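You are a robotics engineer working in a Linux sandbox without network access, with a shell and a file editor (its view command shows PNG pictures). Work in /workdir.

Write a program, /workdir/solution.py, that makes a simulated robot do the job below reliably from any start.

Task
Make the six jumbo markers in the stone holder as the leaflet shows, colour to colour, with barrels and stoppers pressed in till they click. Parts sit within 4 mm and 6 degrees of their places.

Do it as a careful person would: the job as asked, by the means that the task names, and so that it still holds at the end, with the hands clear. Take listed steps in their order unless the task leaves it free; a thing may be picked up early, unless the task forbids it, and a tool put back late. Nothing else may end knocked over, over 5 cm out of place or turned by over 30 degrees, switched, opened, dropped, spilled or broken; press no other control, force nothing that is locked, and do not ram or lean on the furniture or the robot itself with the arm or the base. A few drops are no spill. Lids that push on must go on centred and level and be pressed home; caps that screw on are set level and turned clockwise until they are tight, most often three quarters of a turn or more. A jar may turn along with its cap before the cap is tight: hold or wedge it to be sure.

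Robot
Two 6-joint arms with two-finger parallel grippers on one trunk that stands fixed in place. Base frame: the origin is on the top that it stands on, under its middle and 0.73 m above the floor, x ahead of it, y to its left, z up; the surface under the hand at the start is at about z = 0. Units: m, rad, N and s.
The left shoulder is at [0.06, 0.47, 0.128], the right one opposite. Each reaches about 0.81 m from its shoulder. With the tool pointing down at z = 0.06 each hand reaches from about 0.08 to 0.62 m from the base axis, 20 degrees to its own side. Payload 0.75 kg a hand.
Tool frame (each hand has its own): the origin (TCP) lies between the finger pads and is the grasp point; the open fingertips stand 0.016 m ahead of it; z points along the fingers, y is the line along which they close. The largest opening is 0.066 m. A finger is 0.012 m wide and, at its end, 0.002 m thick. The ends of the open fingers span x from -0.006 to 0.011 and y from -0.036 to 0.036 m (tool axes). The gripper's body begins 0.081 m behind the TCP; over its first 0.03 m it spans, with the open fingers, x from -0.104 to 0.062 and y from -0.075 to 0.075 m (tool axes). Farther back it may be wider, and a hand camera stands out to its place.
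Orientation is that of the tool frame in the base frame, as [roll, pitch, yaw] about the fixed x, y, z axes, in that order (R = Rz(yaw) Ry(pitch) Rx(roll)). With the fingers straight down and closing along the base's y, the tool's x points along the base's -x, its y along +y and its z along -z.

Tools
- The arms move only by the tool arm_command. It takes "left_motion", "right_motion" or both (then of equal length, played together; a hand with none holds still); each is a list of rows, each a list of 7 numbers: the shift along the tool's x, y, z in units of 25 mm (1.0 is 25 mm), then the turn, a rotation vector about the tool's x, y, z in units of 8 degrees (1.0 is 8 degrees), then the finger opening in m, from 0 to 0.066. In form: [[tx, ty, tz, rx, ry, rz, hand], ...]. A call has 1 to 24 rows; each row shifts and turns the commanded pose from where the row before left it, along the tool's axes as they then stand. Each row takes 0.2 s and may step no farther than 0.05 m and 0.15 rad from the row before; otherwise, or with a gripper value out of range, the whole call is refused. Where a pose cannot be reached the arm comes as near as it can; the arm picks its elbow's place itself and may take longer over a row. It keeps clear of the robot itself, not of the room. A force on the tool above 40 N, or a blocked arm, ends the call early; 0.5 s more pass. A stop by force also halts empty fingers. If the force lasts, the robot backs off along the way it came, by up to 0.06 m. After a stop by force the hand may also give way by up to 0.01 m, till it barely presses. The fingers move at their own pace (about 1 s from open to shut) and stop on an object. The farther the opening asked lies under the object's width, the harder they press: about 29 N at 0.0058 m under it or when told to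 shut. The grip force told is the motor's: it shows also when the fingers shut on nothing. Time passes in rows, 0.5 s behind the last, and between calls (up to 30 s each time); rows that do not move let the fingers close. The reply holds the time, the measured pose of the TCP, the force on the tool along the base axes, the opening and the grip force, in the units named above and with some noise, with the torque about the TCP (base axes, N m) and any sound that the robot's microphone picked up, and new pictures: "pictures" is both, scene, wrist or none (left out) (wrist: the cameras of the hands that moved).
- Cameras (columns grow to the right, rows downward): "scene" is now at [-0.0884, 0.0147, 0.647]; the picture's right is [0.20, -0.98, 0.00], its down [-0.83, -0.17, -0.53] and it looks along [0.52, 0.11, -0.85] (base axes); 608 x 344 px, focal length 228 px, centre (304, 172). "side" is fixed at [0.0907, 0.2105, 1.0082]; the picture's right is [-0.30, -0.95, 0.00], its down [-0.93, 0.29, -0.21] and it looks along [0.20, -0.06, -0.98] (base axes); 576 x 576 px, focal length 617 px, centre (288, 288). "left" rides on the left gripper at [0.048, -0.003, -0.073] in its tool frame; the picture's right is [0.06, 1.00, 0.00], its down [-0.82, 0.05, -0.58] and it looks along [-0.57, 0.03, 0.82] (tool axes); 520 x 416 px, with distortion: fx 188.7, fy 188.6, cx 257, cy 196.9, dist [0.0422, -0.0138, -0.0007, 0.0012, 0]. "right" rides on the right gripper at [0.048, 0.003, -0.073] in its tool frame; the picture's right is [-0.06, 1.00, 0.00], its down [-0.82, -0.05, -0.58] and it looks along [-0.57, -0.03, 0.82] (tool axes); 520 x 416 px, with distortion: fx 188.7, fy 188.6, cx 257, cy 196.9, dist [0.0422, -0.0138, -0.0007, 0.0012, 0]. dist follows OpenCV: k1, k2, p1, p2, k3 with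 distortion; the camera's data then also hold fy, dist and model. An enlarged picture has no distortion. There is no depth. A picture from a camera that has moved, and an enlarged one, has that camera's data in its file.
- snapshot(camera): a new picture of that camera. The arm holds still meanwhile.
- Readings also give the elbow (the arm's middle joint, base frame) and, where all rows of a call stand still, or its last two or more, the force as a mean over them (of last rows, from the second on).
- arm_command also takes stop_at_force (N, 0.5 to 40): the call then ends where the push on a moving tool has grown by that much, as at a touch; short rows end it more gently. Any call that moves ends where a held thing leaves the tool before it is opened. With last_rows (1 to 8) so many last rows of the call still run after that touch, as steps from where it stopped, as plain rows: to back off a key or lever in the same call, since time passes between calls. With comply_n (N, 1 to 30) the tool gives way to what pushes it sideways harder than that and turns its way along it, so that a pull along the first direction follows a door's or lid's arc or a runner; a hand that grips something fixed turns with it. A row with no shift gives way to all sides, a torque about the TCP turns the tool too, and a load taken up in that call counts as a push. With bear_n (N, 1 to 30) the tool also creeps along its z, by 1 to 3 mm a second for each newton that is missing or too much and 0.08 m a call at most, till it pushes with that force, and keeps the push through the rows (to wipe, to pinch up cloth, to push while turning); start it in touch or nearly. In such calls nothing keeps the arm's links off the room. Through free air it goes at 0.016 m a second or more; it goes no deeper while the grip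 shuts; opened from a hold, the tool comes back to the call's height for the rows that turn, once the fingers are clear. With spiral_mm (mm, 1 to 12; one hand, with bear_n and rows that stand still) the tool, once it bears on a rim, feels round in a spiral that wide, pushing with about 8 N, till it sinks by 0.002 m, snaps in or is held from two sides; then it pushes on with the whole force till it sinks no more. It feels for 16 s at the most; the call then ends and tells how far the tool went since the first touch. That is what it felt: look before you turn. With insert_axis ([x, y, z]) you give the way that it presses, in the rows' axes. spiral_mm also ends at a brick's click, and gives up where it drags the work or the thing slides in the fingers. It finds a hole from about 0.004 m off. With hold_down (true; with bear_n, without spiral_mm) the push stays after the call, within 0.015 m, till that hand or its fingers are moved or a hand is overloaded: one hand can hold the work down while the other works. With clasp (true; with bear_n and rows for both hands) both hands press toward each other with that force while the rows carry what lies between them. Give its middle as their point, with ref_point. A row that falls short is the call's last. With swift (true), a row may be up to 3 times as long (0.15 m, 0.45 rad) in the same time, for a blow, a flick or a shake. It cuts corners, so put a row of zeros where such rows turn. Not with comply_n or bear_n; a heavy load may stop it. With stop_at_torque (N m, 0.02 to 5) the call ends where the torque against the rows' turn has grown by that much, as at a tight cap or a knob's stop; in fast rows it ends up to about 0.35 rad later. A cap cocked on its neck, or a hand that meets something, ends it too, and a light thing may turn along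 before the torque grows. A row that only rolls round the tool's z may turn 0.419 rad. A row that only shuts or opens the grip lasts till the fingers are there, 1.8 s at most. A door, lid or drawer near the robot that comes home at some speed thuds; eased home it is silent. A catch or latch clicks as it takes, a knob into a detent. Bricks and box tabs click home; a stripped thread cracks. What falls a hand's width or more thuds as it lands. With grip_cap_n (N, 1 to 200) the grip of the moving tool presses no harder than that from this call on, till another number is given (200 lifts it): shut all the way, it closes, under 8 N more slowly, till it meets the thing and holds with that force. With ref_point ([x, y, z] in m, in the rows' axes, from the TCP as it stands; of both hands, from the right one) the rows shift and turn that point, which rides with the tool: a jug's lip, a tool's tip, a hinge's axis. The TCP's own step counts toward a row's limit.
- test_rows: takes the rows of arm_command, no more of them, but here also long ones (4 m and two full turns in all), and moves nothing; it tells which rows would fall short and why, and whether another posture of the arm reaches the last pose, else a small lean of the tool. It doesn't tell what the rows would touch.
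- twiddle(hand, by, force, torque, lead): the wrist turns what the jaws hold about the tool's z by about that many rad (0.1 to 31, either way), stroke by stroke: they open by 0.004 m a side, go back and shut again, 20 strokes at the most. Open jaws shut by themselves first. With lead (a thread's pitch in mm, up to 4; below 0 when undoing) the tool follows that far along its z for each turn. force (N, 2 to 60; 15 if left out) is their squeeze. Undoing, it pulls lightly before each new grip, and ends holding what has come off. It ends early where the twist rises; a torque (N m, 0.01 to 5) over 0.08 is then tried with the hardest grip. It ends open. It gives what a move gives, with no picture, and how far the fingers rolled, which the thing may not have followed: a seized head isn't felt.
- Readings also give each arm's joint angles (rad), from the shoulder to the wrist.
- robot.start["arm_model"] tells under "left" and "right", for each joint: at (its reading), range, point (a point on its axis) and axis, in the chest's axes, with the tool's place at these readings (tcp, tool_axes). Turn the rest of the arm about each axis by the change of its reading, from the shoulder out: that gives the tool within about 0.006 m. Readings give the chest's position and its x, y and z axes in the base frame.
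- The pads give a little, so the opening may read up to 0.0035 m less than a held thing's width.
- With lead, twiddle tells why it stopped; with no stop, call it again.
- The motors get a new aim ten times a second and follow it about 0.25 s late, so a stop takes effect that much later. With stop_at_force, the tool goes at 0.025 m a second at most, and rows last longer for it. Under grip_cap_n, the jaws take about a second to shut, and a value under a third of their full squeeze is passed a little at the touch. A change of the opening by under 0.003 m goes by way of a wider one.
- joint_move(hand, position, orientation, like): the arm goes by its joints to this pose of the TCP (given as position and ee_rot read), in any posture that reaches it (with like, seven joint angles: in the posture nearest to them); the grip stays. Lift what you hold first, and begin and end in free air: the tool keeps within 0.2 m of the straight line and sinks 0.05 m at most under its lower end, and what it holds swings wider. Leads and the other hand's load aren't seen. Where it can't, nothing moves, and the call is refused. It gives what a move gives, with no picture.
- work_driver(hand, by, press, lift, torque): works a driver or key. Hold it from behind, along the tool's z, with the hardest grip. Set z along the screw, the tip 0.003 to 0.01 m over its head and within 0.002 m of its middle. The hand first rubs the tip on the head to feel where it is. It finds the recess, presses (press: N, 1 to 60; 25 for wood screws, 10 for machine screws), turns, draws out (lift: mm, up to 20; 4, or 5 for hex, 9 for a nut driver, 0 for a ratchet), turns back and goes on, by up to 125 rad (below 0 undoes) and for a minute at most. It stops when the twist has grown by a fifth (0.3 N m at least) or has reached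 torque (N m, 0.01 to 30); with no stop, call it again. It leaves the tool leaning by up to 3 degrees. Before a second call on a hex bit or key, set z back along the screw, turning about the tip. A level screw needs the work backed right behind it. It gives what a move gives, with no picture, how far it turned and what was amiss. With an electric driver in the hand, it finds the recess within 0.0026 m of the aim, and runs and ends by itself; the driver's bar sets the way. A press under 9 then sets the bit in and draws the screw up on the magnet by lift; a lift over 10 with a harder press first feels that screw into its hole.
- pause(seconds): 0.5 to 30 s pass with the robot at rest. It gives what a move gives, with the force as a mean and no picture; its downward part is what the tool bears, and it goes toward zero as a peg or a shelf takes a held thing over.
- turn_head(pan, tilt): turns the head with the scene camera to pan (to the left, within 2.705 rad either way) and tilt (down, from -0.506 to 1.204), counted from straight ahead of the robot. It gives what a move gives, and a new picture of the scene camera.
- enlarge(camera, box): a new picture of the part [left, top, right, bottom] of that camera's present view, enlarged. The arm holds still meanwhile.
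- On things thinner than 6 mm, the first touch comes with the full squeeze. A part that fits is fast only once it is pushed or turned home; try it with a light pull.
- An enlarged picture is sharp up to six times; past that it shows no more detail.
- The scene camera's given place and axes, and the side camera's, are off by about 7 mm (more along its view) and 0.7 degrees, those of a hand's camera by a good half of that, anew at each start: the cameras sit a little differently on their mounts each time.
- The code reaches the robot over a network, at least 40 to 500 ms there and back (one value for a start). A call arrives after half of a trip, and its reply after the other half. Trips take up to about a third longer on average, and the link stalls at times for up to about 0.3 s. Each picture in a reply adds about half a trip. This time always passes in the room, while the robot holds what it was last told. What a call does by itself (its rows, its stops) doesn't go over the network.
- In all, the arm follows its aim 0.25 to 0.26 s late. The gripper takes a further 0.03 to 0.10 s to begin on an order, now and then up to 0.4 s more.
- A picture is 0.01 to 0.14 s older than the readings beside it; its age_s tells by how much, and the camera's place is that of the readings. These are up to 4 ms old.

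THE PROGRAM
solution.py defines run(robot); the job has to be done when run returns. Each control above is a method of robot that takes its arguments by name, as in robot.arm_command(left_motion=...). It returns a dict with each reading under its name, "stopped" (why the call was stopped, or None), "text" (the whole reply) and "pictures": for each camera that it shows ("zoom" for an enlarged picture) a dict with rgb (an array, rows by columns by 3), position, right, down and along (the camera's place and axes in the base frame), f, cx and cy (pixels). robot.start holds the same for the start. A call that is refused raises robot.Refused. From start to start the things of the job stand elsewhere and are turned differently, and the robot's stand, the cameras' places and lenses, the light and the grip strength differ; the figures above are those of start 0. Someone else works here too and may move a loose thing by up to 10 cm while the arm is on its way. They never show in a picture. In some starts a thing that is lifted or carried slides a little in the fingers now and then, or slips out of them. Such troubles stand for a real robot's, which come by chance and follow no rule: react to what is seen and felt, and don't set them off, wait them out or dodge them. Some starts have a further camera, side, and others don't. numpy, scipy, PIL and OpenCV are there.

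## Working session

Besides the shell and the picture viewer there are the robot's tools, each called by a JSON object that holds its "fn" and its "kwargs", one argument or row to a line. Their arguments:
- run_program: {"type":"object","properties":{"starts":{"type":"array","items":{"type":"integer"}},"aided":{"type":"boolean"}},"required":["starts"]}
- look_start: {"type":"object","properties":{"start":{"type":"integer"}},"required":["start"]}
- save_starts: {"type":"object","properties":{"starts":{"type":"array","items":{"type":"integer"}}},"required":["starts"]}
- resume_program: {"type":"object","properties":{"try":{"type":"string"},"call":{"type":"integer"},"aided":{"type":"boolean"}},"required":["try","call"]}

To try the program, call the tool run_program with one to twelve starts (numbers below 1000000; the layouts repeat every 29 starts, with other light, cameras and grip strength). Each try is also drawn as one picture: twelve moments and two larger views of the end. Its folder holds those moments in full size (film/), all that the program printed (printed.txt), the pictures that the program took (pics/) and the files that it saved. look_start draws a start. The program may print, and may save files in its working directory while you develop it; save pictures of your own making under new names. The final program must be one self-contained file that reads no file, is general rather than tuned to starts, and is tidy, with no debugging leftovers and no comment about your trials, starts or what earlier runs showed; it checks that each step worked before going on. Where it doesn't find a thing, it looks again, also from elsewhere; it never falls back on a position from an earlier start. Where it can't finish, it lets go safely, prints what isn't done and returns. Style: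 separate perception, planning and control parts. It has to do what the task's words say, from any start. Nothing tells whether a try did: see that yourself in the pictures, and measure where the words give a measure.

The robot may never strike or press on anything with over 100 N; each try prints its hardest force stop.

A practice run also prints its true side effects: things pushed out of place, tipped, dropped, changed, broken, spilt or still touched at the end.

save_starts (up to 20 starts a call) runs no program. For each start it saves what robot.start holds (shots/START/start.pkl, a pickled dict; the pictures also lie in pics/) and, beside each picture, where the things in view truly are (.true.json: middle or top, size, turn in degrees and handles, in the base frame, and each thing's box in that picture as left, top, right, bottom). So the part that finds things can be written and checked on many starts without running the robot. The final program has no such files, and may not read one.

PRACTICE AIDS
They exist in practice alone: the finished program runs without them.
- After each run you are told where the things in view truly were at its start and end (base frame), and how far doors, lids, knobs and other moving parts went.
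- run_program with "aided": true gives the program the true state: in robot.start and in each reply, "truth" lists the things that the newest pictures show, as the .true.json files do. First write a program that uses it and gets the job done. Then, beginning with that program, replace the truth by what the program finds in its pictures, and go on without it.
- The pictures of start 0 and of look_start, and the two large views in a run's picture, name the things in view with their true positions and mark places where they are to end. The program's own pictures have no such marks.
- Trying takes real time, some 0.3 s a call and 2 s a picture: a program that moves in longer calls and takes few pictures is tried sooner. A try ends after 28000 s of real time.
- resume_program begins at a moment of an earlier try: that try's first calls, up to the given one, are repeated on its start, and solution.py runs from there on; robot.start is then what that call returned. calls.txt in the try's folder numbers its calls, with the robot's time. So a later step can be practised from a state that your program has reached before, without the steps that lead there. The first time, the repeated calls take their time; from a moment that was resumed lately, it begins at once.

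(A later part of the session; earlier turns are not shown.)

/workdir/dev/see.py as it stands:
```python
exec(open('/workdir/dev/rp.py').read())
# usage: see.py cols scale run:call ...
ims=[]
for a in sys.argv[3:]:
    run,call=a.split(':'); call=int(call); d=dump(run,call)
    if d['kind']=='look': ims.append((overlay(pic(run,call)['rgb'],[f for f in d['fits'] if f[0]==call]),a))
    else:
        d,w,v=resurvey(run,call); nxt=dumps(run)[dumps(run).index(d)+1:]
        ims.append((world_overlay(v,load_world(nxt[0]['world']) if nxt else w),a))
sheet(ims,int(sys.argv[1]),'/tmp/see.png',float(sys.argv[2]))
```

```bash
cd /workdir && cat dev/win.sh; dev/win.sh 032_start3031 335 392 200; head -5 runs/032_start3031/calls.txt | cut -c1-300
```

```text
#!/bin/bash
# win.sh run first last : trace between two call numbers
awk -v a=$2 -v b=$3 '/^ +\[[lr] #/{split($2,x,"#"); c=x[2]+0} /^  LOOK|^SURVEY/{c=substr($2,2)+0} c>=a && c<=b' /workdir/runs/$1/trace.txt | grep -v "   loose" | sed 's/np.float64//g; s/  */ /g; s/ t=[0-9.]*//; s/stops so far.*//' | cut -c1-${4:-150}
 [l #335 n=1 p=[134.7 264.2 228.6] e=[ 0.57 0.43 -0.01] a=0.6 f=[1.9 0.8 2.1] w=10.4] 
 lowered 0 [-0.03 -0.74 0.92]
 LOOK #336 left span 0.006
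 held kept red ink core 96 0.74 [-12.85 0.57 3.2 ] 44.51 [46.73 -0.21 63.82]
 locate holder 550 0.95 [-0.16 1.32 -1. ] [-0.04 -0.17 -0.39] 1
 offset left [-11.9 -2.04 -0.66] [-2.43 1.07 4.06]
 measure red barrel 76 0.99 [-0.12 0.66 -0.11] [0. 0. 1.]
 [l #337 n=1 p=[134.7 263.6 226.3] e=[0.18 0.96 0.31] a=0.7 f=[0.8 0.9 3.2] w=10.4] 
 [l #338 n=1 p=[134.8 263.2 224.9] e=[0.17 0.89 0.91] a=0.9 f=[0.1 0.5 2.7] w=10.4] 
 lowered 0 [-0.15 -0.11 -1.08]
 depth -2.6 push 0.6 tip [0.15 0.11 2.58] top [-0.94 -0.33 2.57]
 [l #339 n=1 p=[135.8 263. 222.3] e=[1.25 0.74 1.31] a=0.9 f=[0.6 1.1 2.4] w=10.4] 
 depth 0.0 push 0.3 tip [ 1.19 -0.09 -0.02] top [ 0.09 -0.53 -0.03]
 [l #340 n=1 p=[134.2 262.4 217.9] e=[ 0.24 0.1 -0.09] a=0.8 f=[ 0.6 -0.3 2.5] w=10.4] 
 depth 4.4 push 0.4 tip [-0.69 -0.54 -4.44] top [-1.54 -1.14 -4.44]
 [l #341 n=1 p=[134.9 262.8 213.9] e=[0.5 0.17 0.91] a=0.9 f=[1.4 0. 3. ] w=10.4] 
 depth 8.4 push 0.9 tip [ 0.12 -0.3 -8.42] top [-0.85 -0.73 -8.42]
 [l #342 n=1 p=[134.6 263. 209.1] e=[0.04 0.13 1.11] a=0.8 f=[ 0.8 -0.7 2.8] w=10.4] 
 depth 13.2 push 0.7 tip [ -0.31 -0.1 -13.22] top [ -1.16 -0.53 -13.22]
 [l #343 n=1 p=[135.6 262.9 204.6] e=[ 0.58 -0.15 1.61] a=0.9 f=[-0.2 1.1 2.7] w=10.4] 
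 depth 17.7 push 0.6 tip [ 0.85 -0.19 -17.72] top [ -0.12 -0.63 -17.72]
 [l #344 n=1 p=[134.9 263. 199.3] e=[-0.08 -0.31 1.31] a=1.0 f=[-0.5 0.1 3. ] w=10.4] 
 depth 23.0 push 0.9 tip [ 0.25 -0.17 -23.01] top [ -0.85 -0.53 -23.02]
 [l #345 n=1 p=[135.2 263.2 195. ] e=[-0.1 -0.32 2.01] a=1.1 f=[-0.1 0.4 2.6] w=10.4] 
 depth 27.3 push 0.5 tip [ 0.54 -0.22 -27.28] top [ -0.57 -0.31 -27.29]
 [l #346 n=1 p=[135. 263.3 190.2] e=[-0.47 -0.34 2.21] a=1.1 f=[-0.1 0.1 2.5] w=10.4] 
 depth 32.1 push 0.4 tip [ 0.34 -0.12 -32.08] top [ -0.77 -0.21 -32.09]
 [l #347 n=1 p=[135.9 263.3 184.7] e=[ 0.16 -0.41 1.71] a=1.1 f=[0.3 0.9 3.5] w=10.4] 
 depth 37.6 push 1.4 tip [ 1.24 -0.12 -37.58] top [ 0.13 -0.21 -37.59]
 [l #348 n=1 p=[136. 263.3 184.3] e=[ 0.53 -0.34 1.81] a=1.1 f=[ 0. -0.4 2.8] w=10.4] 
 [l #349 n=1 p=[135.7 263.6 183.3] e=[ 0.23 -0.04 0.81] a=0.8 f=[-0.7 -0.4 1.6] w=26.8] 
 [l #350 n=2 p=[134.8 264. 229.1] e=[-0.67 0.36 -4.73] a=0.2 f=[ 0.1 -1.7 -2.9] w=26.8] 
 LOOK #351 left span 0.006
 locate holder 571 0.94 [-0.02 0.05 0.24] [0.06 0.1 0.28] 1
 offset left [-11.51 -1.98 -0.52] [-2.56 1.12 3.79]
 measure red barrel 97 1.0 [-0.48 1.75 -0.05] [-0. 0.02 1. ]
 bore red barrel 34 34
 SEATED red ink core [-105.79 0.15 140.68] [-0.02 0.01 1. ]
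TAKE orange ink core right 3.8 [ 0.38 -0.15 0.09] [0. 0. 1.]
 [l #352 n=2 p=[134.1 264.7 256.6] e=[-0.7 0.7 -4.25] a=0.5 f=[-0.2 0.3 -3.2] w=26.8] 
 [l #353 n=14 p=[343.1 476.1 255.3] e=[-4.4 -1.92 -4.93] a=1.3 f=[-3.2 0.9 -2.9] w=26.8] 
 [r #354 n=25 p=[ 391. -179.8 265.7] e=[ 2.73 -14.8 2.56] a=6.0 f=[-7.4 -2.9 -3. ] w=27.0] 
 [r #355 n=25 p=[ 389.8 -168.4 264.3] e=[ 1.53 -3.4 1.16] a=0.5 f=[-7.2 -2.3 -2.4] w=27.0] 
 [r #356 n=4 p=[ 390.5 -166.3 157.1] e=[ 2.23 -1.3 6.67] a=0.7 f=[0. 0. 2.9] w=27.0] 
 LOOK #357 right span 0.04
 locate core rack 358 0.92 [-12.9 -4.15 10.02] [ 6.98 1.32 -2.03] 1
 offset right [-11.06 -1.54 18.03] [ 3.83 -6.19 -1.26]
 measure orange ink core 14 1.0 [-0.56 -0. -0.02] [-0.01 0. 1. ]
TROUBLE the orange ink core is not where it was 
 [r #358 n=4 p=[ 391.9 -165.8 255. ] e=[ 1.4 0.5 -9.63] a=0.9 f=[ 0.7 0.5 -2.8] w=27.0] 
 [r #359 n=27 p=[ 357.3 -441. 260.9] e=[15. 33.09 -3.06] a=14.7 f=[3.2 0.3 2.3] w=27.0] 
 [r #360 n=27 p=[ 342.2 -473.1 261. ] e=[-0.1 0.99 -2.96] a=1.4 f=[3.1 0.6 2.6] w=27.0] 
SURVEY #365
 block holder [0.19 0.17 0. ] 585 0.94 12
 block core rack [ 0.3 -0.1 0. ] 359 0.96 5
 block barrel rack [0.34 0.41 0. ] 121 1.0 0
 found red stopper 1.01 [1.01, 0.71, 0.71, 0.68, 0.61, 0.34]
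 found orange stopper 0.98 [0.98, 0.83, 0.77, 0.71, 0.64, 0.51, 0.47, 0.47]
 found yellow stopper 1.03 [1.03, 0.64, 0.55, 0.54, 0.52, 0.34]
 found green stopper 0.94 [0.94, 0.78, 0.74, 0.65, 0.59, 0.25]
 found blue stopper 1.1 [1.1, 0.66, 0.61, 0.6, 0.5, 0.4]
 found purple stopper 1.01 [1.01, 0.8, 0.74, 0.73, 0.61, 0.38, 0.37, 0.23]
TAKE orange ink core right 4.0 [ 0.38 -0.15 0.09] [0. 0. 1.]
 [r #366 n=14 p=[ 374.3 -147.4 261.2] e=[-1.85 -4.85 -0.53] a=0.5 f=[-2.5 -3.8 -1.2] w=27.0] 
 [r #367 n=4 p=[ 376.4 -143.4 163.2] e=[ 0.25 -0.85 6.92] a=1.0 f=[0.2 0.7 1.9] w=27.0] 
 LOOK #368 right span 0.016
 locate core rack 149 0.94 [-0.13 -0.38 0.63] [-0.66 -1.41 -2.53] 1
 offset right [-17.25 -17.74 -3.72] [2.36 1.93 5.83]
 measure orange ink core 55 0.95 [-0.05 -0.61 -0.03] [ 0. -0. 1.]
 [r #369 n=3 p=[ 382.9 -136.9 163.9] e=[-2.82 -1.18 0.73] a=0.1 f=[-2.7 -3.8 -0.6] w=27.0] 
 [r #370 n=1 p=[ 385.3 -135.4 145.1] e=[-0.42 0.32 6.79] a=0.8 f=[0.1 0.8 1.7] w=27.0] 
 LOOK #371 right span 0.006
 locate core rack 179 0.95 [1.68 0.58 0.96] [-0.01 -0.33 -0.23] 1
 offset right [-15.41 -17.43 -2.38] [2.63 1.63 5.87]
 measure orange ink core 65 0.94 [-0.46 -0.05 0.11] [0.01 0. 1. ]
 [r #372 n=1 p=[ 384.1 -136.1 126. ] e=[0.14 0.34 6.88] a=0.9 f=[0. 1.8 2.3] w=27.0] 
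 [r #373 n=1 p=[ 384. -136.2 116.7] e=[0.38 0.21 6.34] a=0.8 f=[-1. 1.3 1.6] w=27.0] 
 [r #374 n=1 p=[ 384. -135.1 113. ] e=[0.67 1.24 6.29] a=1.0 f=[-0.4 -0.3 2.3] w=27.0] 
 [r #375 n=1 p=[ 383.5 -136. 111.5] e=[0.71 1.22 6.79] a=0.9 f=[-0.1 0.5 2.3] w=27.0] 
 [r #376 n=1 p=[ 383.7 -136.6 109.1] e=[0.96 0.67 6.39] a=1.0 f=[0.4 0.3 2.6] w=27.0] 
 lowered 0 [-0.3 0.52 0.95]
 LOOK #377 right span 0.006
 locate core rack 239 0.93 [ 1.9 -0.94 -0. ] [ 0.32 -0.09 -0.65] 1
 offset right [-13.25 -19.07 -2.15] [2.96 1.45 6.5 ]
 measure orange ink core 118 0.91 [-0.03 -0.57 0.08] [ 0.01 -0. 1. ]
 [r #378 n=1 p=[ 381.9 -134.4 88.6] e=[1.4 1.49 5.82] a=1.2 f=[-0.2 0.1 2.3] w=27.0] 
 [r #379 n=1 p=[ 381.7 -134.5 78. ] e=[1.55 1.67 6.6 ] a=1.1 f=[-0.5 -0.3 1.7] w=27.0] 
 [r #380 n=1 p=[ 381.5 -134.6 72.7] e=[1.59 1.81 6.85] a=1.1 f=[0.8 1.1 2.9] w=27.0] 
 [r #381 n=1 p=[ 381.5 -134.7 69.6] e=[1.75 1.9 6.4 ] a=1.1 f=[0.1 0.7 2.1] w=27.0] 
 [r #382 n=1 p=[ 381.2 -134.5 68. ] e=[1.59 2.24 6.8 ] a=1.1 f=[-0.3 -0.1 3. ] w=27.0] 
 lowered 0 [ 0.01 -0.49 -0.1 ]
 [r #383 n=1 p=[ 380.1 -135. 66.6] e=[0.49 1.74 5.4 ] a=0.7 f=[-1. -1.1 2.5] w=10.5] 
 took orange ink core [-27.31 -0.39 -10.48] 48.98411469578169 [-0.75 -0.01 -0.66]
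 [r #384 n=1 p=[ 379.8 -135.1 68. ] e=[-1.88 -0.53 -7.2 ] a=1.0 f=[ 2.4 2.2 -4.9] w=10.5] 
 [r #385 n=1 p=[ 379.6 -135.4 80.3] e=[-2.29 -0.9 -6.9 ] a=0.9 f=[ 1.8 1.3 -3. ] w=10.5] 
 [r #386 n=1 p=[ 379.4 -135.7 91.7] e=[-2.84 -1.48 -7.5 ] a=0.9 f=[ 1.5 0.2 -4.4] w=10.5] 
 [r #387 n=1 p=[ 380.3 -134.1 103.7] e=[-2.43 -0.37 -7.5 ] a=0.9 f=[ 0.5 2.2 -3.6] w=10.5] 
PUT orange ink core right 2.1 [ 0.28 -0.05 0.09]
 [r #388 n=3 p=[ 378.7 -135.8 179.8] e=[-1.6 -1.7 -9.22] a=0.6 f=[ 0.7 0.6 -3.8] w=10.5] 
 [r #389 n=15 p=[249.2 -21. 190.9] e=[ 0.31 -1.17 1.77] a=0.2 f=[-0.9 -7.8 -0.9] w=10.5] 
 [r #390 n=2 p=[249.8 -19.1 145.4] e=[0.91 0.73 6.27] a=0.7 f=[-0.3 0.9 2.5] w=10.5] 
 LOOK #391 right span 0.016
 held kept orange ink core 80 0.78 [-23.27 -0.2 -13.64] 47.13 [39.03 0.19 44.2 ]
 held moved orange ink core 80 0.78 [-23.23 -0.22 -13.7 ] 47.08 [39.01 0.21 44.19]
 locate core rack 187 0.76 [ 3.2 -0.52 -2.11] [-0.65 0.7 1.2 ] 1
 offset right [-19.33 -13.53 -10.58] [4. 5.24 0.22]
 [r #392 n=2 p=[295.3 -38.1 138.5] e=[-0.1 0.65 -6.87] a=1.1 f=[ 1.8 8.7 -1.3] w=10.5] 
1 3.3 s arm_command
2 4.2 s arm_command
3 4.4 s enlarge
4 6.0 s arm_command
5 9.7 s arm_command
```

```bash
cd /workdir && cat src/d2_eye.py src/f_arm.py
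```

```text
# ======================================================================================
# Perception: a hand's camera
# ======================================================================================

class Eye:
    """Takes a hand's pictures and knows where its camera sits in the grip's frame."""

    def __init__(self, robot, side):
        self.robot, self.side, self.mount = robot, side, None

    def enlarged(self, zoom, top=0.0):
        raw = self.robot.start["pictures"][self.side]
        height, width = np.array(raw["rgb"].shape[:2]) / zoom
        box = [raw["cx"] - width / 2, top * height, raw["cx"] + width / 2, (top + 1) * height]
        return View(self.robot.enlarge(camera=self.side, box=[float(x) for x in box])["pictures"]["zoom"])

    def calibrate(self, grip, opening):
        """Find the camera's place from the open fingertips; return whether they showed clearly."""
        view = self.enlarged(2.2, 0.4)
        fit = fit_mount(view, grip.inverse() @ view.stated, opening)
        self.mount = fit.camera
        shown_fit("mount", view, fit, self.mount.p * 1000)  # DEV
        return fit.share() > 0.75

    def look(self, world, grip, opening, zoom=1.8):
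        view = self.enlarged(zoom)
        mask_fingers(view, self.mount, opening)
        return CloseLook(world, view, self.mount, grip)


class CloseLook:
    """What one picture from a hand's camera tells about the hand, the part in it and the things before it."""

    def __init__(self, world, view, mount, grip):
        self.world, self.view, self.mount = world, view, mount
        self.camera = grip @ mount
        self.held = []      # the shape in the fingers, with its pose in the grip's frame
        self.located = 0.0  # how surely a block has told where the camera is, from 0 to 1

    @property
    def grip(self):
        return self.camera @ self.mount.inverse()

    def hiding(self, camera):
        return [(shape, camera @ self.mount.inverse() @ in_hand) for shape, in_hand in self.held]

    def block_outline(self, block, camera, but=None):
        things = [thing for thing in self.world.with_parts(block) if thing is not but]
        return world_outline(self.view, camera, self.world, things, self.hiding(camera))

    def locate(self, block, span, but=None):
        """Find the camera's true pose from a block that is within span of where it should show."""
        def outline_from(camera):
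            return self.block_outline(block, camera, but)

        def plausible(fit):
            jump = self.grip.inverse() @ fit.camera @ self.mount.inverse()
            return norm(jump.p) < span + 0.003 and norm(rotvec_of(jump.R)) < 0.05 + 5 * span

        shifts = lattice((span, span / 12), (span, span / 12), (span / 2, span / 6))
        shift, _ = best_shift(self.view, self.camera, outline_from(self.camera), shifts)
        fits = [fit_camera(self.view, start, outline_from, (span / 2, span), (12, 8, 5, 3, 2, 2),
                           prior=self.camera, play=block.leaning)
                for start in [self.camera] + [self.camera.shifted(-shift)] * bool(norm(shift) > 0.002)]
        fit = max(fits, key=lambda fit: fit.worth() - 1000 * (not plausible(fit)))
        shown_fit("locate " + block.name, self.view, fit, (fit.camera.p - self.camera.p) * 1000, np.degrees(rotvec_of(fit.camera.R @ self.camera.R.T)), int(plausible(fit)))  # DEV
        if plausible(fit) and fit.share() > 0.45 and fit.count() > 20 + 750 * span:
            self.camera, self.located = fit.camera, min(fit.count() / 200, 1.0)
        return self.located > 0

    def should_show(self, block):
        return len(self.block_outline(block, self.camera)) > 120

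    def fit_near(self, part, pose, span, slack, foot=None):
        """Fit a part whose top is within span of this pose's. With a foot, it stands in a hole and leans about that point."""
        def shown(outline):
            return visible(self.view, self.camera, self.world, outline, part, self.hiding(self.camera))

        outline = part_outline(self.view, self.camera, part, pose)
        outline = outline[shown(outline) & (outline.points[:, 2] > pose.p[2] - 0.03)]
        shift, _ = best_shift(self.view, self.camera, outline, lattice((span, 0.001), (span, 0.001), (0.002, 0.002)), 0.0015)
        if foot is None:
            pivot, moved = pose(part.shape.tip / 2), pose.shifted(shift)
        else:
            pivot, moved = foot, pose.turned(turn_onto(pose.p - foot, pose.p + shift - foot), foot)
        fits = [fit_part(self.view, self.camera, part, start, slack, pivot, shown) for start in (pose, moved)]
        return max(fits, key=lambda entry: entry[1].count())

    def fit_standing(self, part, pose, span):
        if part.hole is None:
            return self.fit_near(part, pose, span, (0.003, 0.003, 0.002, 0.01, 0.01, 0.1))
        foot = part.block.hole(part.hole, part.block.rim - FOOT)
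        return self.fit_near(part, pose, span, (0.0006, 0.0006, 0.0002, 0.02, 0.02, 0.001), foot)

    def measure(self, part, span, least_share=0.45):
        """The true pose of a part that is within span of where it is thought to be, or None if it does not show there."""
        found, fit = self.fit_standing(part, part.pose, span)
        shown_fit("measure " + part.name, self.view, fit, (found.p - part.pose.p) * 1000, found.axis)  # DEV
        return found if fit.share() > least_share and fit.count() > 20 else None

    def rested(self, shape, pose):
        """A small loose part's pose, moved along the line of sight toward the height at which it would rest.

        With sheen on its edges, its size in the picture tells only roughly how far off it is.
        """
        middle, rest = pose(shape.tip / 2), self.world.resting_height(shape, pose)
        height = rest + np.interp(middle[2] - rest, (-0.005, 0.008, 0.02, 1.0), (-0.0022, 0.0036, 0.02, 1.0))
        return pose.shifted(at_height(self.camera.p, middle, height) - middle)

    def shows_bore(self, host):
        """Whether nothing stands out of a cap or barrel."""
        _, fit = self.fit_standing(host, host.pose, 0.004)
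        rim = fit.matched[fit.outline.kinds == DARK]
        note("  bore", host.name, rim.sum(), len(rim))  # DEV
        return rim.sum() > 0.6 * len(rim) + 2

    def measure_held(self, part, in_hand, settled):
        """A held part's pose in the grip's frame, or None if it does not show.

        It may have slid or swung between the pads, and a stopper may have stood on its head. The last pose only
        gives way to a clearly better one, the more so once it is settled: right over its hole, the part is hard
        to tell from what it goes into.
        """
        view, mount = self.view, self.mount

        def shown(outline):
            lost = against_own_paint(self.camera.p, outline.moved(self.grip), self.world.located(), 0.001)
            return view.shows(mount, outline.points) & ~(lost & settled)

        def fitted(pose, slack=(0.003, 0.001, 0.003, 0.01, 0.03 if part.shape is STOPPER else 0.06, 0.01)):
            return fit_part(view, mount, part, pose, slack, PINCH, shown)

        def worth(pose, fit):
            between_pads = norm(np.cross(pose.p - PINCH, pose.axis)) < part.shape.radius + 0.002
            return fit.worth() - 25 * norm(np.cross(pose.axis, in_hand.axis)) - 1000 * (not between_pads)

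        def swung(angle):
            pose = in_hand.turned(turn([0.0, angle, 0.0]), PINCH)
            outline = part_outline(view, mount, part, pose)
            along = np.column_stack([np.cross([0.0, 1.0, 0.0], pose.axis), [0.0, 1.0, 0.0], pose.axis])
            shifts = lattice((0.006, 0.001), (0.0, 1.0), (0.016, 0.001)) @ along.T
            shift, score = best_shift(view, mount, outline[shown(outline)], shifts, 0.001)
            return score, pose.shifted(shift)

        pose, fit = fitted(in_hand, (1e-5, 1e-4)) if settled else fitted(in_hand)
        shown_fit("held kept " + part.name, view, fit, pose.p * 1000, np.degrees(slant_of(pose)), pose(part.shape.tip) * 1000)  # DEV
        if fit.share() < (0.55 if settled else 0.85):
            bands = list(np.radians(np.arange(-50, 55, 3)).reshape(7, -1))
            bands += [np.radians(np.arange(165, 196, 5))] * (part.shape is STOPPER and not settled)
            tries = [fitted(max(map(swung, band), key=lambda entry: entry[0])[1]) for band in bands]
            moved, moved_fit = fitted(max(tries, key=lambda entry: worth(*entry))[0])
            shown_fit("held moved " + part.name, view, moved_fit, moved.p * 1000, np.degrees(slant_of(moved)), moved(part.shape.tip) * 1000)  # DEV
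            if worth(moved, moved_fit) > worth(pose, fit) + 6:
                pose, fit = moved, moved_fit
        if fit.merit() < 0.35:
            return None
        self.held = [(part.shape, pose)]
        silhouette = cv2.convexHull(view.pixels(mount, fit.outline.points).astype(np.int32))
        cv2.fillConvexPoly(view.paints[part.colour], silhouette, 0.0)  # so that it is not taken for its cap or barrel
        return pose

    def shows_core(self, barrel):
        """Whether a barrel holds its core: the core's top is lighter than the wall above it, an empty bore darker."""
        pose = self.measure(barrel, 0.004) or barrel.pose
        eye, mouth = pose.inverse()(self.camera.p), lattice((0.0056, 0.0004), (0.0056, 0.0004), (0.0, 1.0))
        mouth = mouth[norm(mouth, axis=1) < 0.0056]
        off_axis = norm((mouth + (mouth - eye) * (FITTED_TOP[BARREL] - FITTED_TOP[CORE]) / eye[2]) * LEVEL, axis=1)
        light = self.view.lookup(self.view.value, self.view.pixels(self.camera, pose(mouth)))
        top, wall = light[off_axis < 0.0055], light[(off_axis > 0.0072) & (off_axis < 0.0105)]
        note("  core?", len(top), len(wall), np.median(top) / np.median(wall))  # DEV
        return min(len(top), len(wall)) > 10 and bool(np.median(top) > 0.9 * np.median(wall))

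    def search_seats(self, part, seats):
        """The pose of a part that stands in one of these seats, perhaps high and leaning, with its block and hole."""
        def fitted(seat, depth):
            mouth = seat.pose(part.shape.tip + seat.depth * UP)
            pose = seat.pose.shifted((seat.depth - depth) * seat.pose.axis)
            slack = (0.0006, 0.0006, 0.002, 0.1, 0.1, 0.001)
            return (*self.fit_near(part, pose, 0.15 * part.shape.length, slack, mouth), seat)

        pose, fit, seat = max((fitted(seat, depth) for seat in seats for depth in np.arange(seat.depth, 0.0, -0.003)),
                              key=lambda entry: entry[1].merit())
        shown_fit("in seat " + part.name, self.view, fit, (pose.p - seat.pose.p) * 1000, pose.axis, seat.hole)  # DEV
        return (pose, seat.block, seat.hole) if fit.merit() > 0.6 else (None, None, None)

    def search(self, part, near=None):
        return Survey(self.world, self.view, self.camera).find_loose(part, near)


# ======================================================================================
# Control: one arm
# ======================================================================================

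FULLY_OPEN = 0.066
TOUCH = 6.0  # N: a growth of the force that the joints' friction does not explain


def line(a, b, stride):
    """Poses from a (left out) to b, no farther apart than one row may step."""
    rotation = rotvec_of(b.R @ a.R.T)
    count = int(max(1, np.ceil(norm(b.p - a.p) / stride), np.ceil(norm(rotation) / 0.14)))
    return [Pose(a.p + share * (b.p - a.p), turn(share * rotation) @ a.R) for share in np.arange(1, count + 1) / count]


class Arm:
    """Moves one arm and keeps its readings."""

    def __init__(self, robot, side):
        self.robot, self.side = robot, side
        chest = Pose(robot.start["chest position"], np.transpose(robot.start["chest axes"]))
        self.linkage = Linkage(chest(np.array(robot.start["arm_model"][side]["point"][1])))
        self.sounds = []      # heard lately: a snap as a part clicks in, a pop as it comes undone
        self.read(robot.start)
        self.aim = self.tool  # where the rows have left the commanded pose
        self.asked_opening = FULLY_OPEN
        self.drag = 3.0       # the upward force that friction shows on the way down

    def read(self, reply):
        self.tool = Pose(reply[f"{self.side}_position"],
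                         Rotation.from_euler("xyz", reply[f"{self.side}_ee_rot"]).as_matrix())
        self.force = np.array(reply[f"{self.side}_ft_force"])
        self.opening = reply[f"{self.side}_grip_width"]
        self.sounds += re.findall(r"\b(snap|pop)\b", reply["text"])

    @property
    def clicked(self):
        return self.sounds[-1:] == ["snap"]

    @property
    def grip(self):
        return self.linkage.grip(self.tool)

    @property
    def push(self):
        """How hard the hand presses down on something."""
        return self.force[2] - self.drag

    def command(self, *aims, stride=0.045):
        """Lead the commanded pose through these tool poses."""
        rows = []
        for aim in aims:
            for pose in line(self.aim, aim, stride):
                step = self.aim.inverse() @ pose
                rows.append(np.r_[step.p / 0.025, rotvec_of(step.R) / np.radians(8), self.asked_opening].tolist())
                self.aim = pose
        for first in range(0, len(rows), 24):
            reply = self.robot.arm_command(**{f"{self.side}_motion": rows[first:first + 24]})
            self.read(reply)
            trace(self, rows, reply)  # DEV
            if reply["stopped"] or "out of reach" in reply["text"]:
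                self.aim = self.tool
                raise Trouble(f"the {self.side} arm stopped: {reply['stopped'] or 'out of reach'}")

    def shift(self, by, stride=0.045):
        self.command(self.aim.shifted(by), stride=stride)

    def set_opening(self, opening):
        if opening != self.asked_opening:
            self.asked_opening = float(min(opening, FULLY_OPEN))
            self.command(self.aim)

    def nudge(self, by, twist, about):
        """Shift the commanded pose, and turn it about this point of the grip's frame."""
        self.command(self.aim.turned(turn(twist), self.tool(about)).shifted(by))

    def lead(self):
        """The commanded pose, with its height counted from the measured one."""
        return self.aim.shifted(-self.tool.p * UP)

    def relax(self, lead):
        """Gently stop pressing, so that the hand does not jump when the fingers open: go back to the lead before the touch."""
        self.command(lead.shifted(self.tool.p * UP), stride=0.004)

    def follow(self, legs):
        """Go along a route, coming to rest after each leg so that no corner is cut."""
        for leg in legs:
            tools = self.linkage.tool(leg)
            self.command(*(tools[i] for i in range(1, len(tools.p))))

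    def lower(self, goal, point, tolerance, short=0.0):
        """Bring the grip down to its goal pose, steering so that this point of its frame comes out right.

        The joints' friction keeps the path straight only while they turn one way, so a miss is
        mended by rising and coming down again. A touch may end the way so far short of the goal.
        """
        for attempt in range(4):
            forces, lead = [], self.lead()
            for _ in range(16):
                miss = goal(point) - self.grip(point)
                sideways, height = miss * LEVEL, -miss[2]
                if height < 0.0012:
                    break
                twist = rotvec_of(goal.R @ self.grip.R.T)
                gain = 0.5 if norm(sideways) < 0.001 else 0.9
                lead = self.lead() if self.push < 1.0 else lead
                self.nudge(gain * sideways - np.clip(0.55 * height, 0.002, 0.02) * UP,
                           twist * (height > 0.012 and norm(twist) > 0.012), point)
                if self.push > TOUCH:
                    if not short or (self.grip(point) - goal(point))[2] > short:
                        raise Trouble(f"the {self.side} hand met something on its way down")
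                    return self.relax(lead)
                forces.append(self.force[2])
            if len(forces) > 2:
                self.drag = np.clip(np.median(forces[-3:]), 2.0, self.drag + 1.5)
            note("  lowered", attempt, miss * 1000)  # DEV
            if norm(sideways) < tolerance * (1 + 0.25 * attempt) or attempt == 3:
                return
            self.shift(0.024 * UP + 0.5 * sideways)

    def touch_down(self, farthest, step, force):
        """Go down in steps till the hand presses with this force, then stop pressing."""
        lead = self.lead()
        for _ in range(round(farthest / step)):
            if self.push > force:
                break
            lead = self.lead() if self.push < 1.0 else lead
            self.shift(-step * UP)
        self.relax(lead)

    def draw_up(self, height):
        """Rise on a straight line. As the joints' friction changes sides, the hand would swing toward the shoulder."""
        start = self.tool.p
        self.shift(0.003 * unit((start - self.linkage.shoulder) * LEVEL) + 0.014 * UP)
        for _ in range(8):
            if self.tool.p[2] > start[2] + height:
                break
            self.shift(0.7 * (start - self.tool.p) * LEVEL + 0.012 * UP)
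```

```bash
cd /workdir && python3 dev/see.py 2 1.0 032_start3031:357 032_start3031:368 && dev/win.sh 032_start3029 815 835 200
```

```text
 [l #815 n=1 p=[191.7 83.3 155.6] e=[ 0.74 -1.21 11.3 ] a=1.6 f=[-0.1 2.6 8.4] w=17.7] heard: snap
 depth 8.3 push 5.4 tip [-0.04 -1.25 -8.31] top [ 0.13 -1.22 -8.31]
 [l #816 n=2 p=[191.7 83.3 155.6] e=[0.42 0.12 7.14] a=1.2 f=[0.3 1.2 4.9] w=17.6] 
 [l #817 n=1 p=[192.2 83.4 155.3] e=[0.92 0.22 6.84] a=1.2 f=[ 0. -0.2 0.4] w=33.6] 
 [l #818 n=1 p=[190.5 85.8 185. ] e=[-0.78 2.62 -7.18] a=0.5 f=[ 0.6 -0.7 -3.3] w=33.6] 
 LOOK #819 left span 0.006
 locate holder 359 0.9 [-0.51 0.01 -0.03] [-0.13 -0.02 -0.02] 1
 offset left [-10.85 -9.11 2.49] [ 0.79 -0.17 -1.6 ]
 measure green stopper 42 0.88 [ 0.3 -1.69 -0.26] [0.01 0. 1. ]
 SEATED green stopper [ 20.11 -0.03 151.95] [ 0. -0.01 1. ]
CLICKS green stopper True
NOWAY blue stopper [ 0.16 -0.21 0.02] [-0. 0. 1.]
SEEK blue stopper [ 0.16 -0.21 0.01]
 [l #820 n=1 p=[189.7 88.4 187.4] e=[-0.8 2.6 -6.44] a=0.6 f=[ 0.7 -1.1 -3.9] w=65.6] 
 [l #821 n=5 p=[177.8 137.1 188.1] e=[-2.72 1.27 -5.11] a=0.8 f=[ 0.1 -0.5 -3.1] w=65.6] 
 LOOK #822 left span 0.016
 locate holder 444 0.81 [-0.11 3.19 -0.41] [-0.16 -0.1 0. ] 1
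 offset left [-11.42 -9.69 2.9 ] [ 1.2 -0.05 -1.23]
 bore blue barrel 38 38
 [l #823 n=3 p=[177.4 138.8 256.6] e=[-0.4 1.7 -4.44] a=0.4 f=[ 0.9 0.2 -2.8] w=65.6] 
 [l #824 n=20 p=[342.2 499.2 258.6] e=[-0.42 1.25 -3.17] a=1.3 f=[3.7 1.1 3.3] w=65.6] 
 [r #825 n=17 p=[ 154.8 -228. 264.5] e=[-0.92 -1.91 -1.92] a=0.8 f=[-0.7 -2.3 -3.8] w=65.7] 
 [r #826 n=3 p=[ 154.6 -226.2 200.6] e=[-1.12 -0.11 2.94] a=0.9 f=[-0.5 1.1 2.8] w=65.7] 
 LOOK #827 right span 0.016
 locate core rack 129 0.73 [-0.5 6. 3.08] [-0.05 -0.25 0.33] 1
 offset right [-5.67 -7.54 -2.02] [ 1.86 0.5 -5.8 ]
 found blue stopper 1.06 [1.06, 0.75, 0.74, 0.6, 0.59, 0.5]
TAKE blue stopper right 2.8 [ 0.16 -0.21 0.02] [-0. 0. 1.]
 [r #828 n=25 p=[ 150.2 -200.4 199.6] e=[-0.36 -5.03 -1.51] a=3.3 f=[-0.7 -5.2 -3.2] w=34.0] 
 [r #829 n=25 p=[ 150.3 -198.7 199.8] e=[-0.26 -3.33 -1.31] a=0.7 f=[-0.2 -5. -3.3] w=34.0] 
 [r #830 n=4 p=[ 150.2 -195.6 93.4] e=[-0.36 -0.23 4.47] a=0.8 f=[0.6 0.9 3.8] w=34.0] 
 LOOK #831 right span 0.016
 locate core rack 130 0.84 [-5.32 3.7 0.67] [-0.48 0.11 0.51] 1
 offset right [-4.57 -4.71 -0.09] [ 0.36 -1.87 -5.85]
 found blue stopper 1.08 [1.08, 0.77, 0.62, 0.57, 0.48, 0.1]
 [r #832 n=1 p=[ 161.9 -199.8 91.9] e=[-0.62 -0.04 -1.47] a=1.2 f=[ 0.3 5.9 -0.5] w=34.0] 
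 [r #833 n=1 p=[ 162.1 -199.2 71.9] e=[-0.42 0.56 3.48] a=0.9 f=[-1.1 0.5 3.1] w=34.0] 
 LOOK #834 right span 0.006
 locate core rack 116 0.86 [-0.19 -0.29 0.45] [0.02 0.17 0.07] 1
 offset right [-4.89 -4.9 0.13] [ 0.34 -1.71 -5.91]
 measure blue stopper 62 1.0 [-0.48 0.09 0.77] [0. 0. 1.]
 eased [-1. 1.] 3.3146497205519 -0.5166401073679869
 [r #835 n=1 p=[ 161. -201.2 53.2] e=[ 0.56 -1.88 2.03] a=0.9 f=[-1.3 -3. 1.6] w=34.0] 
```

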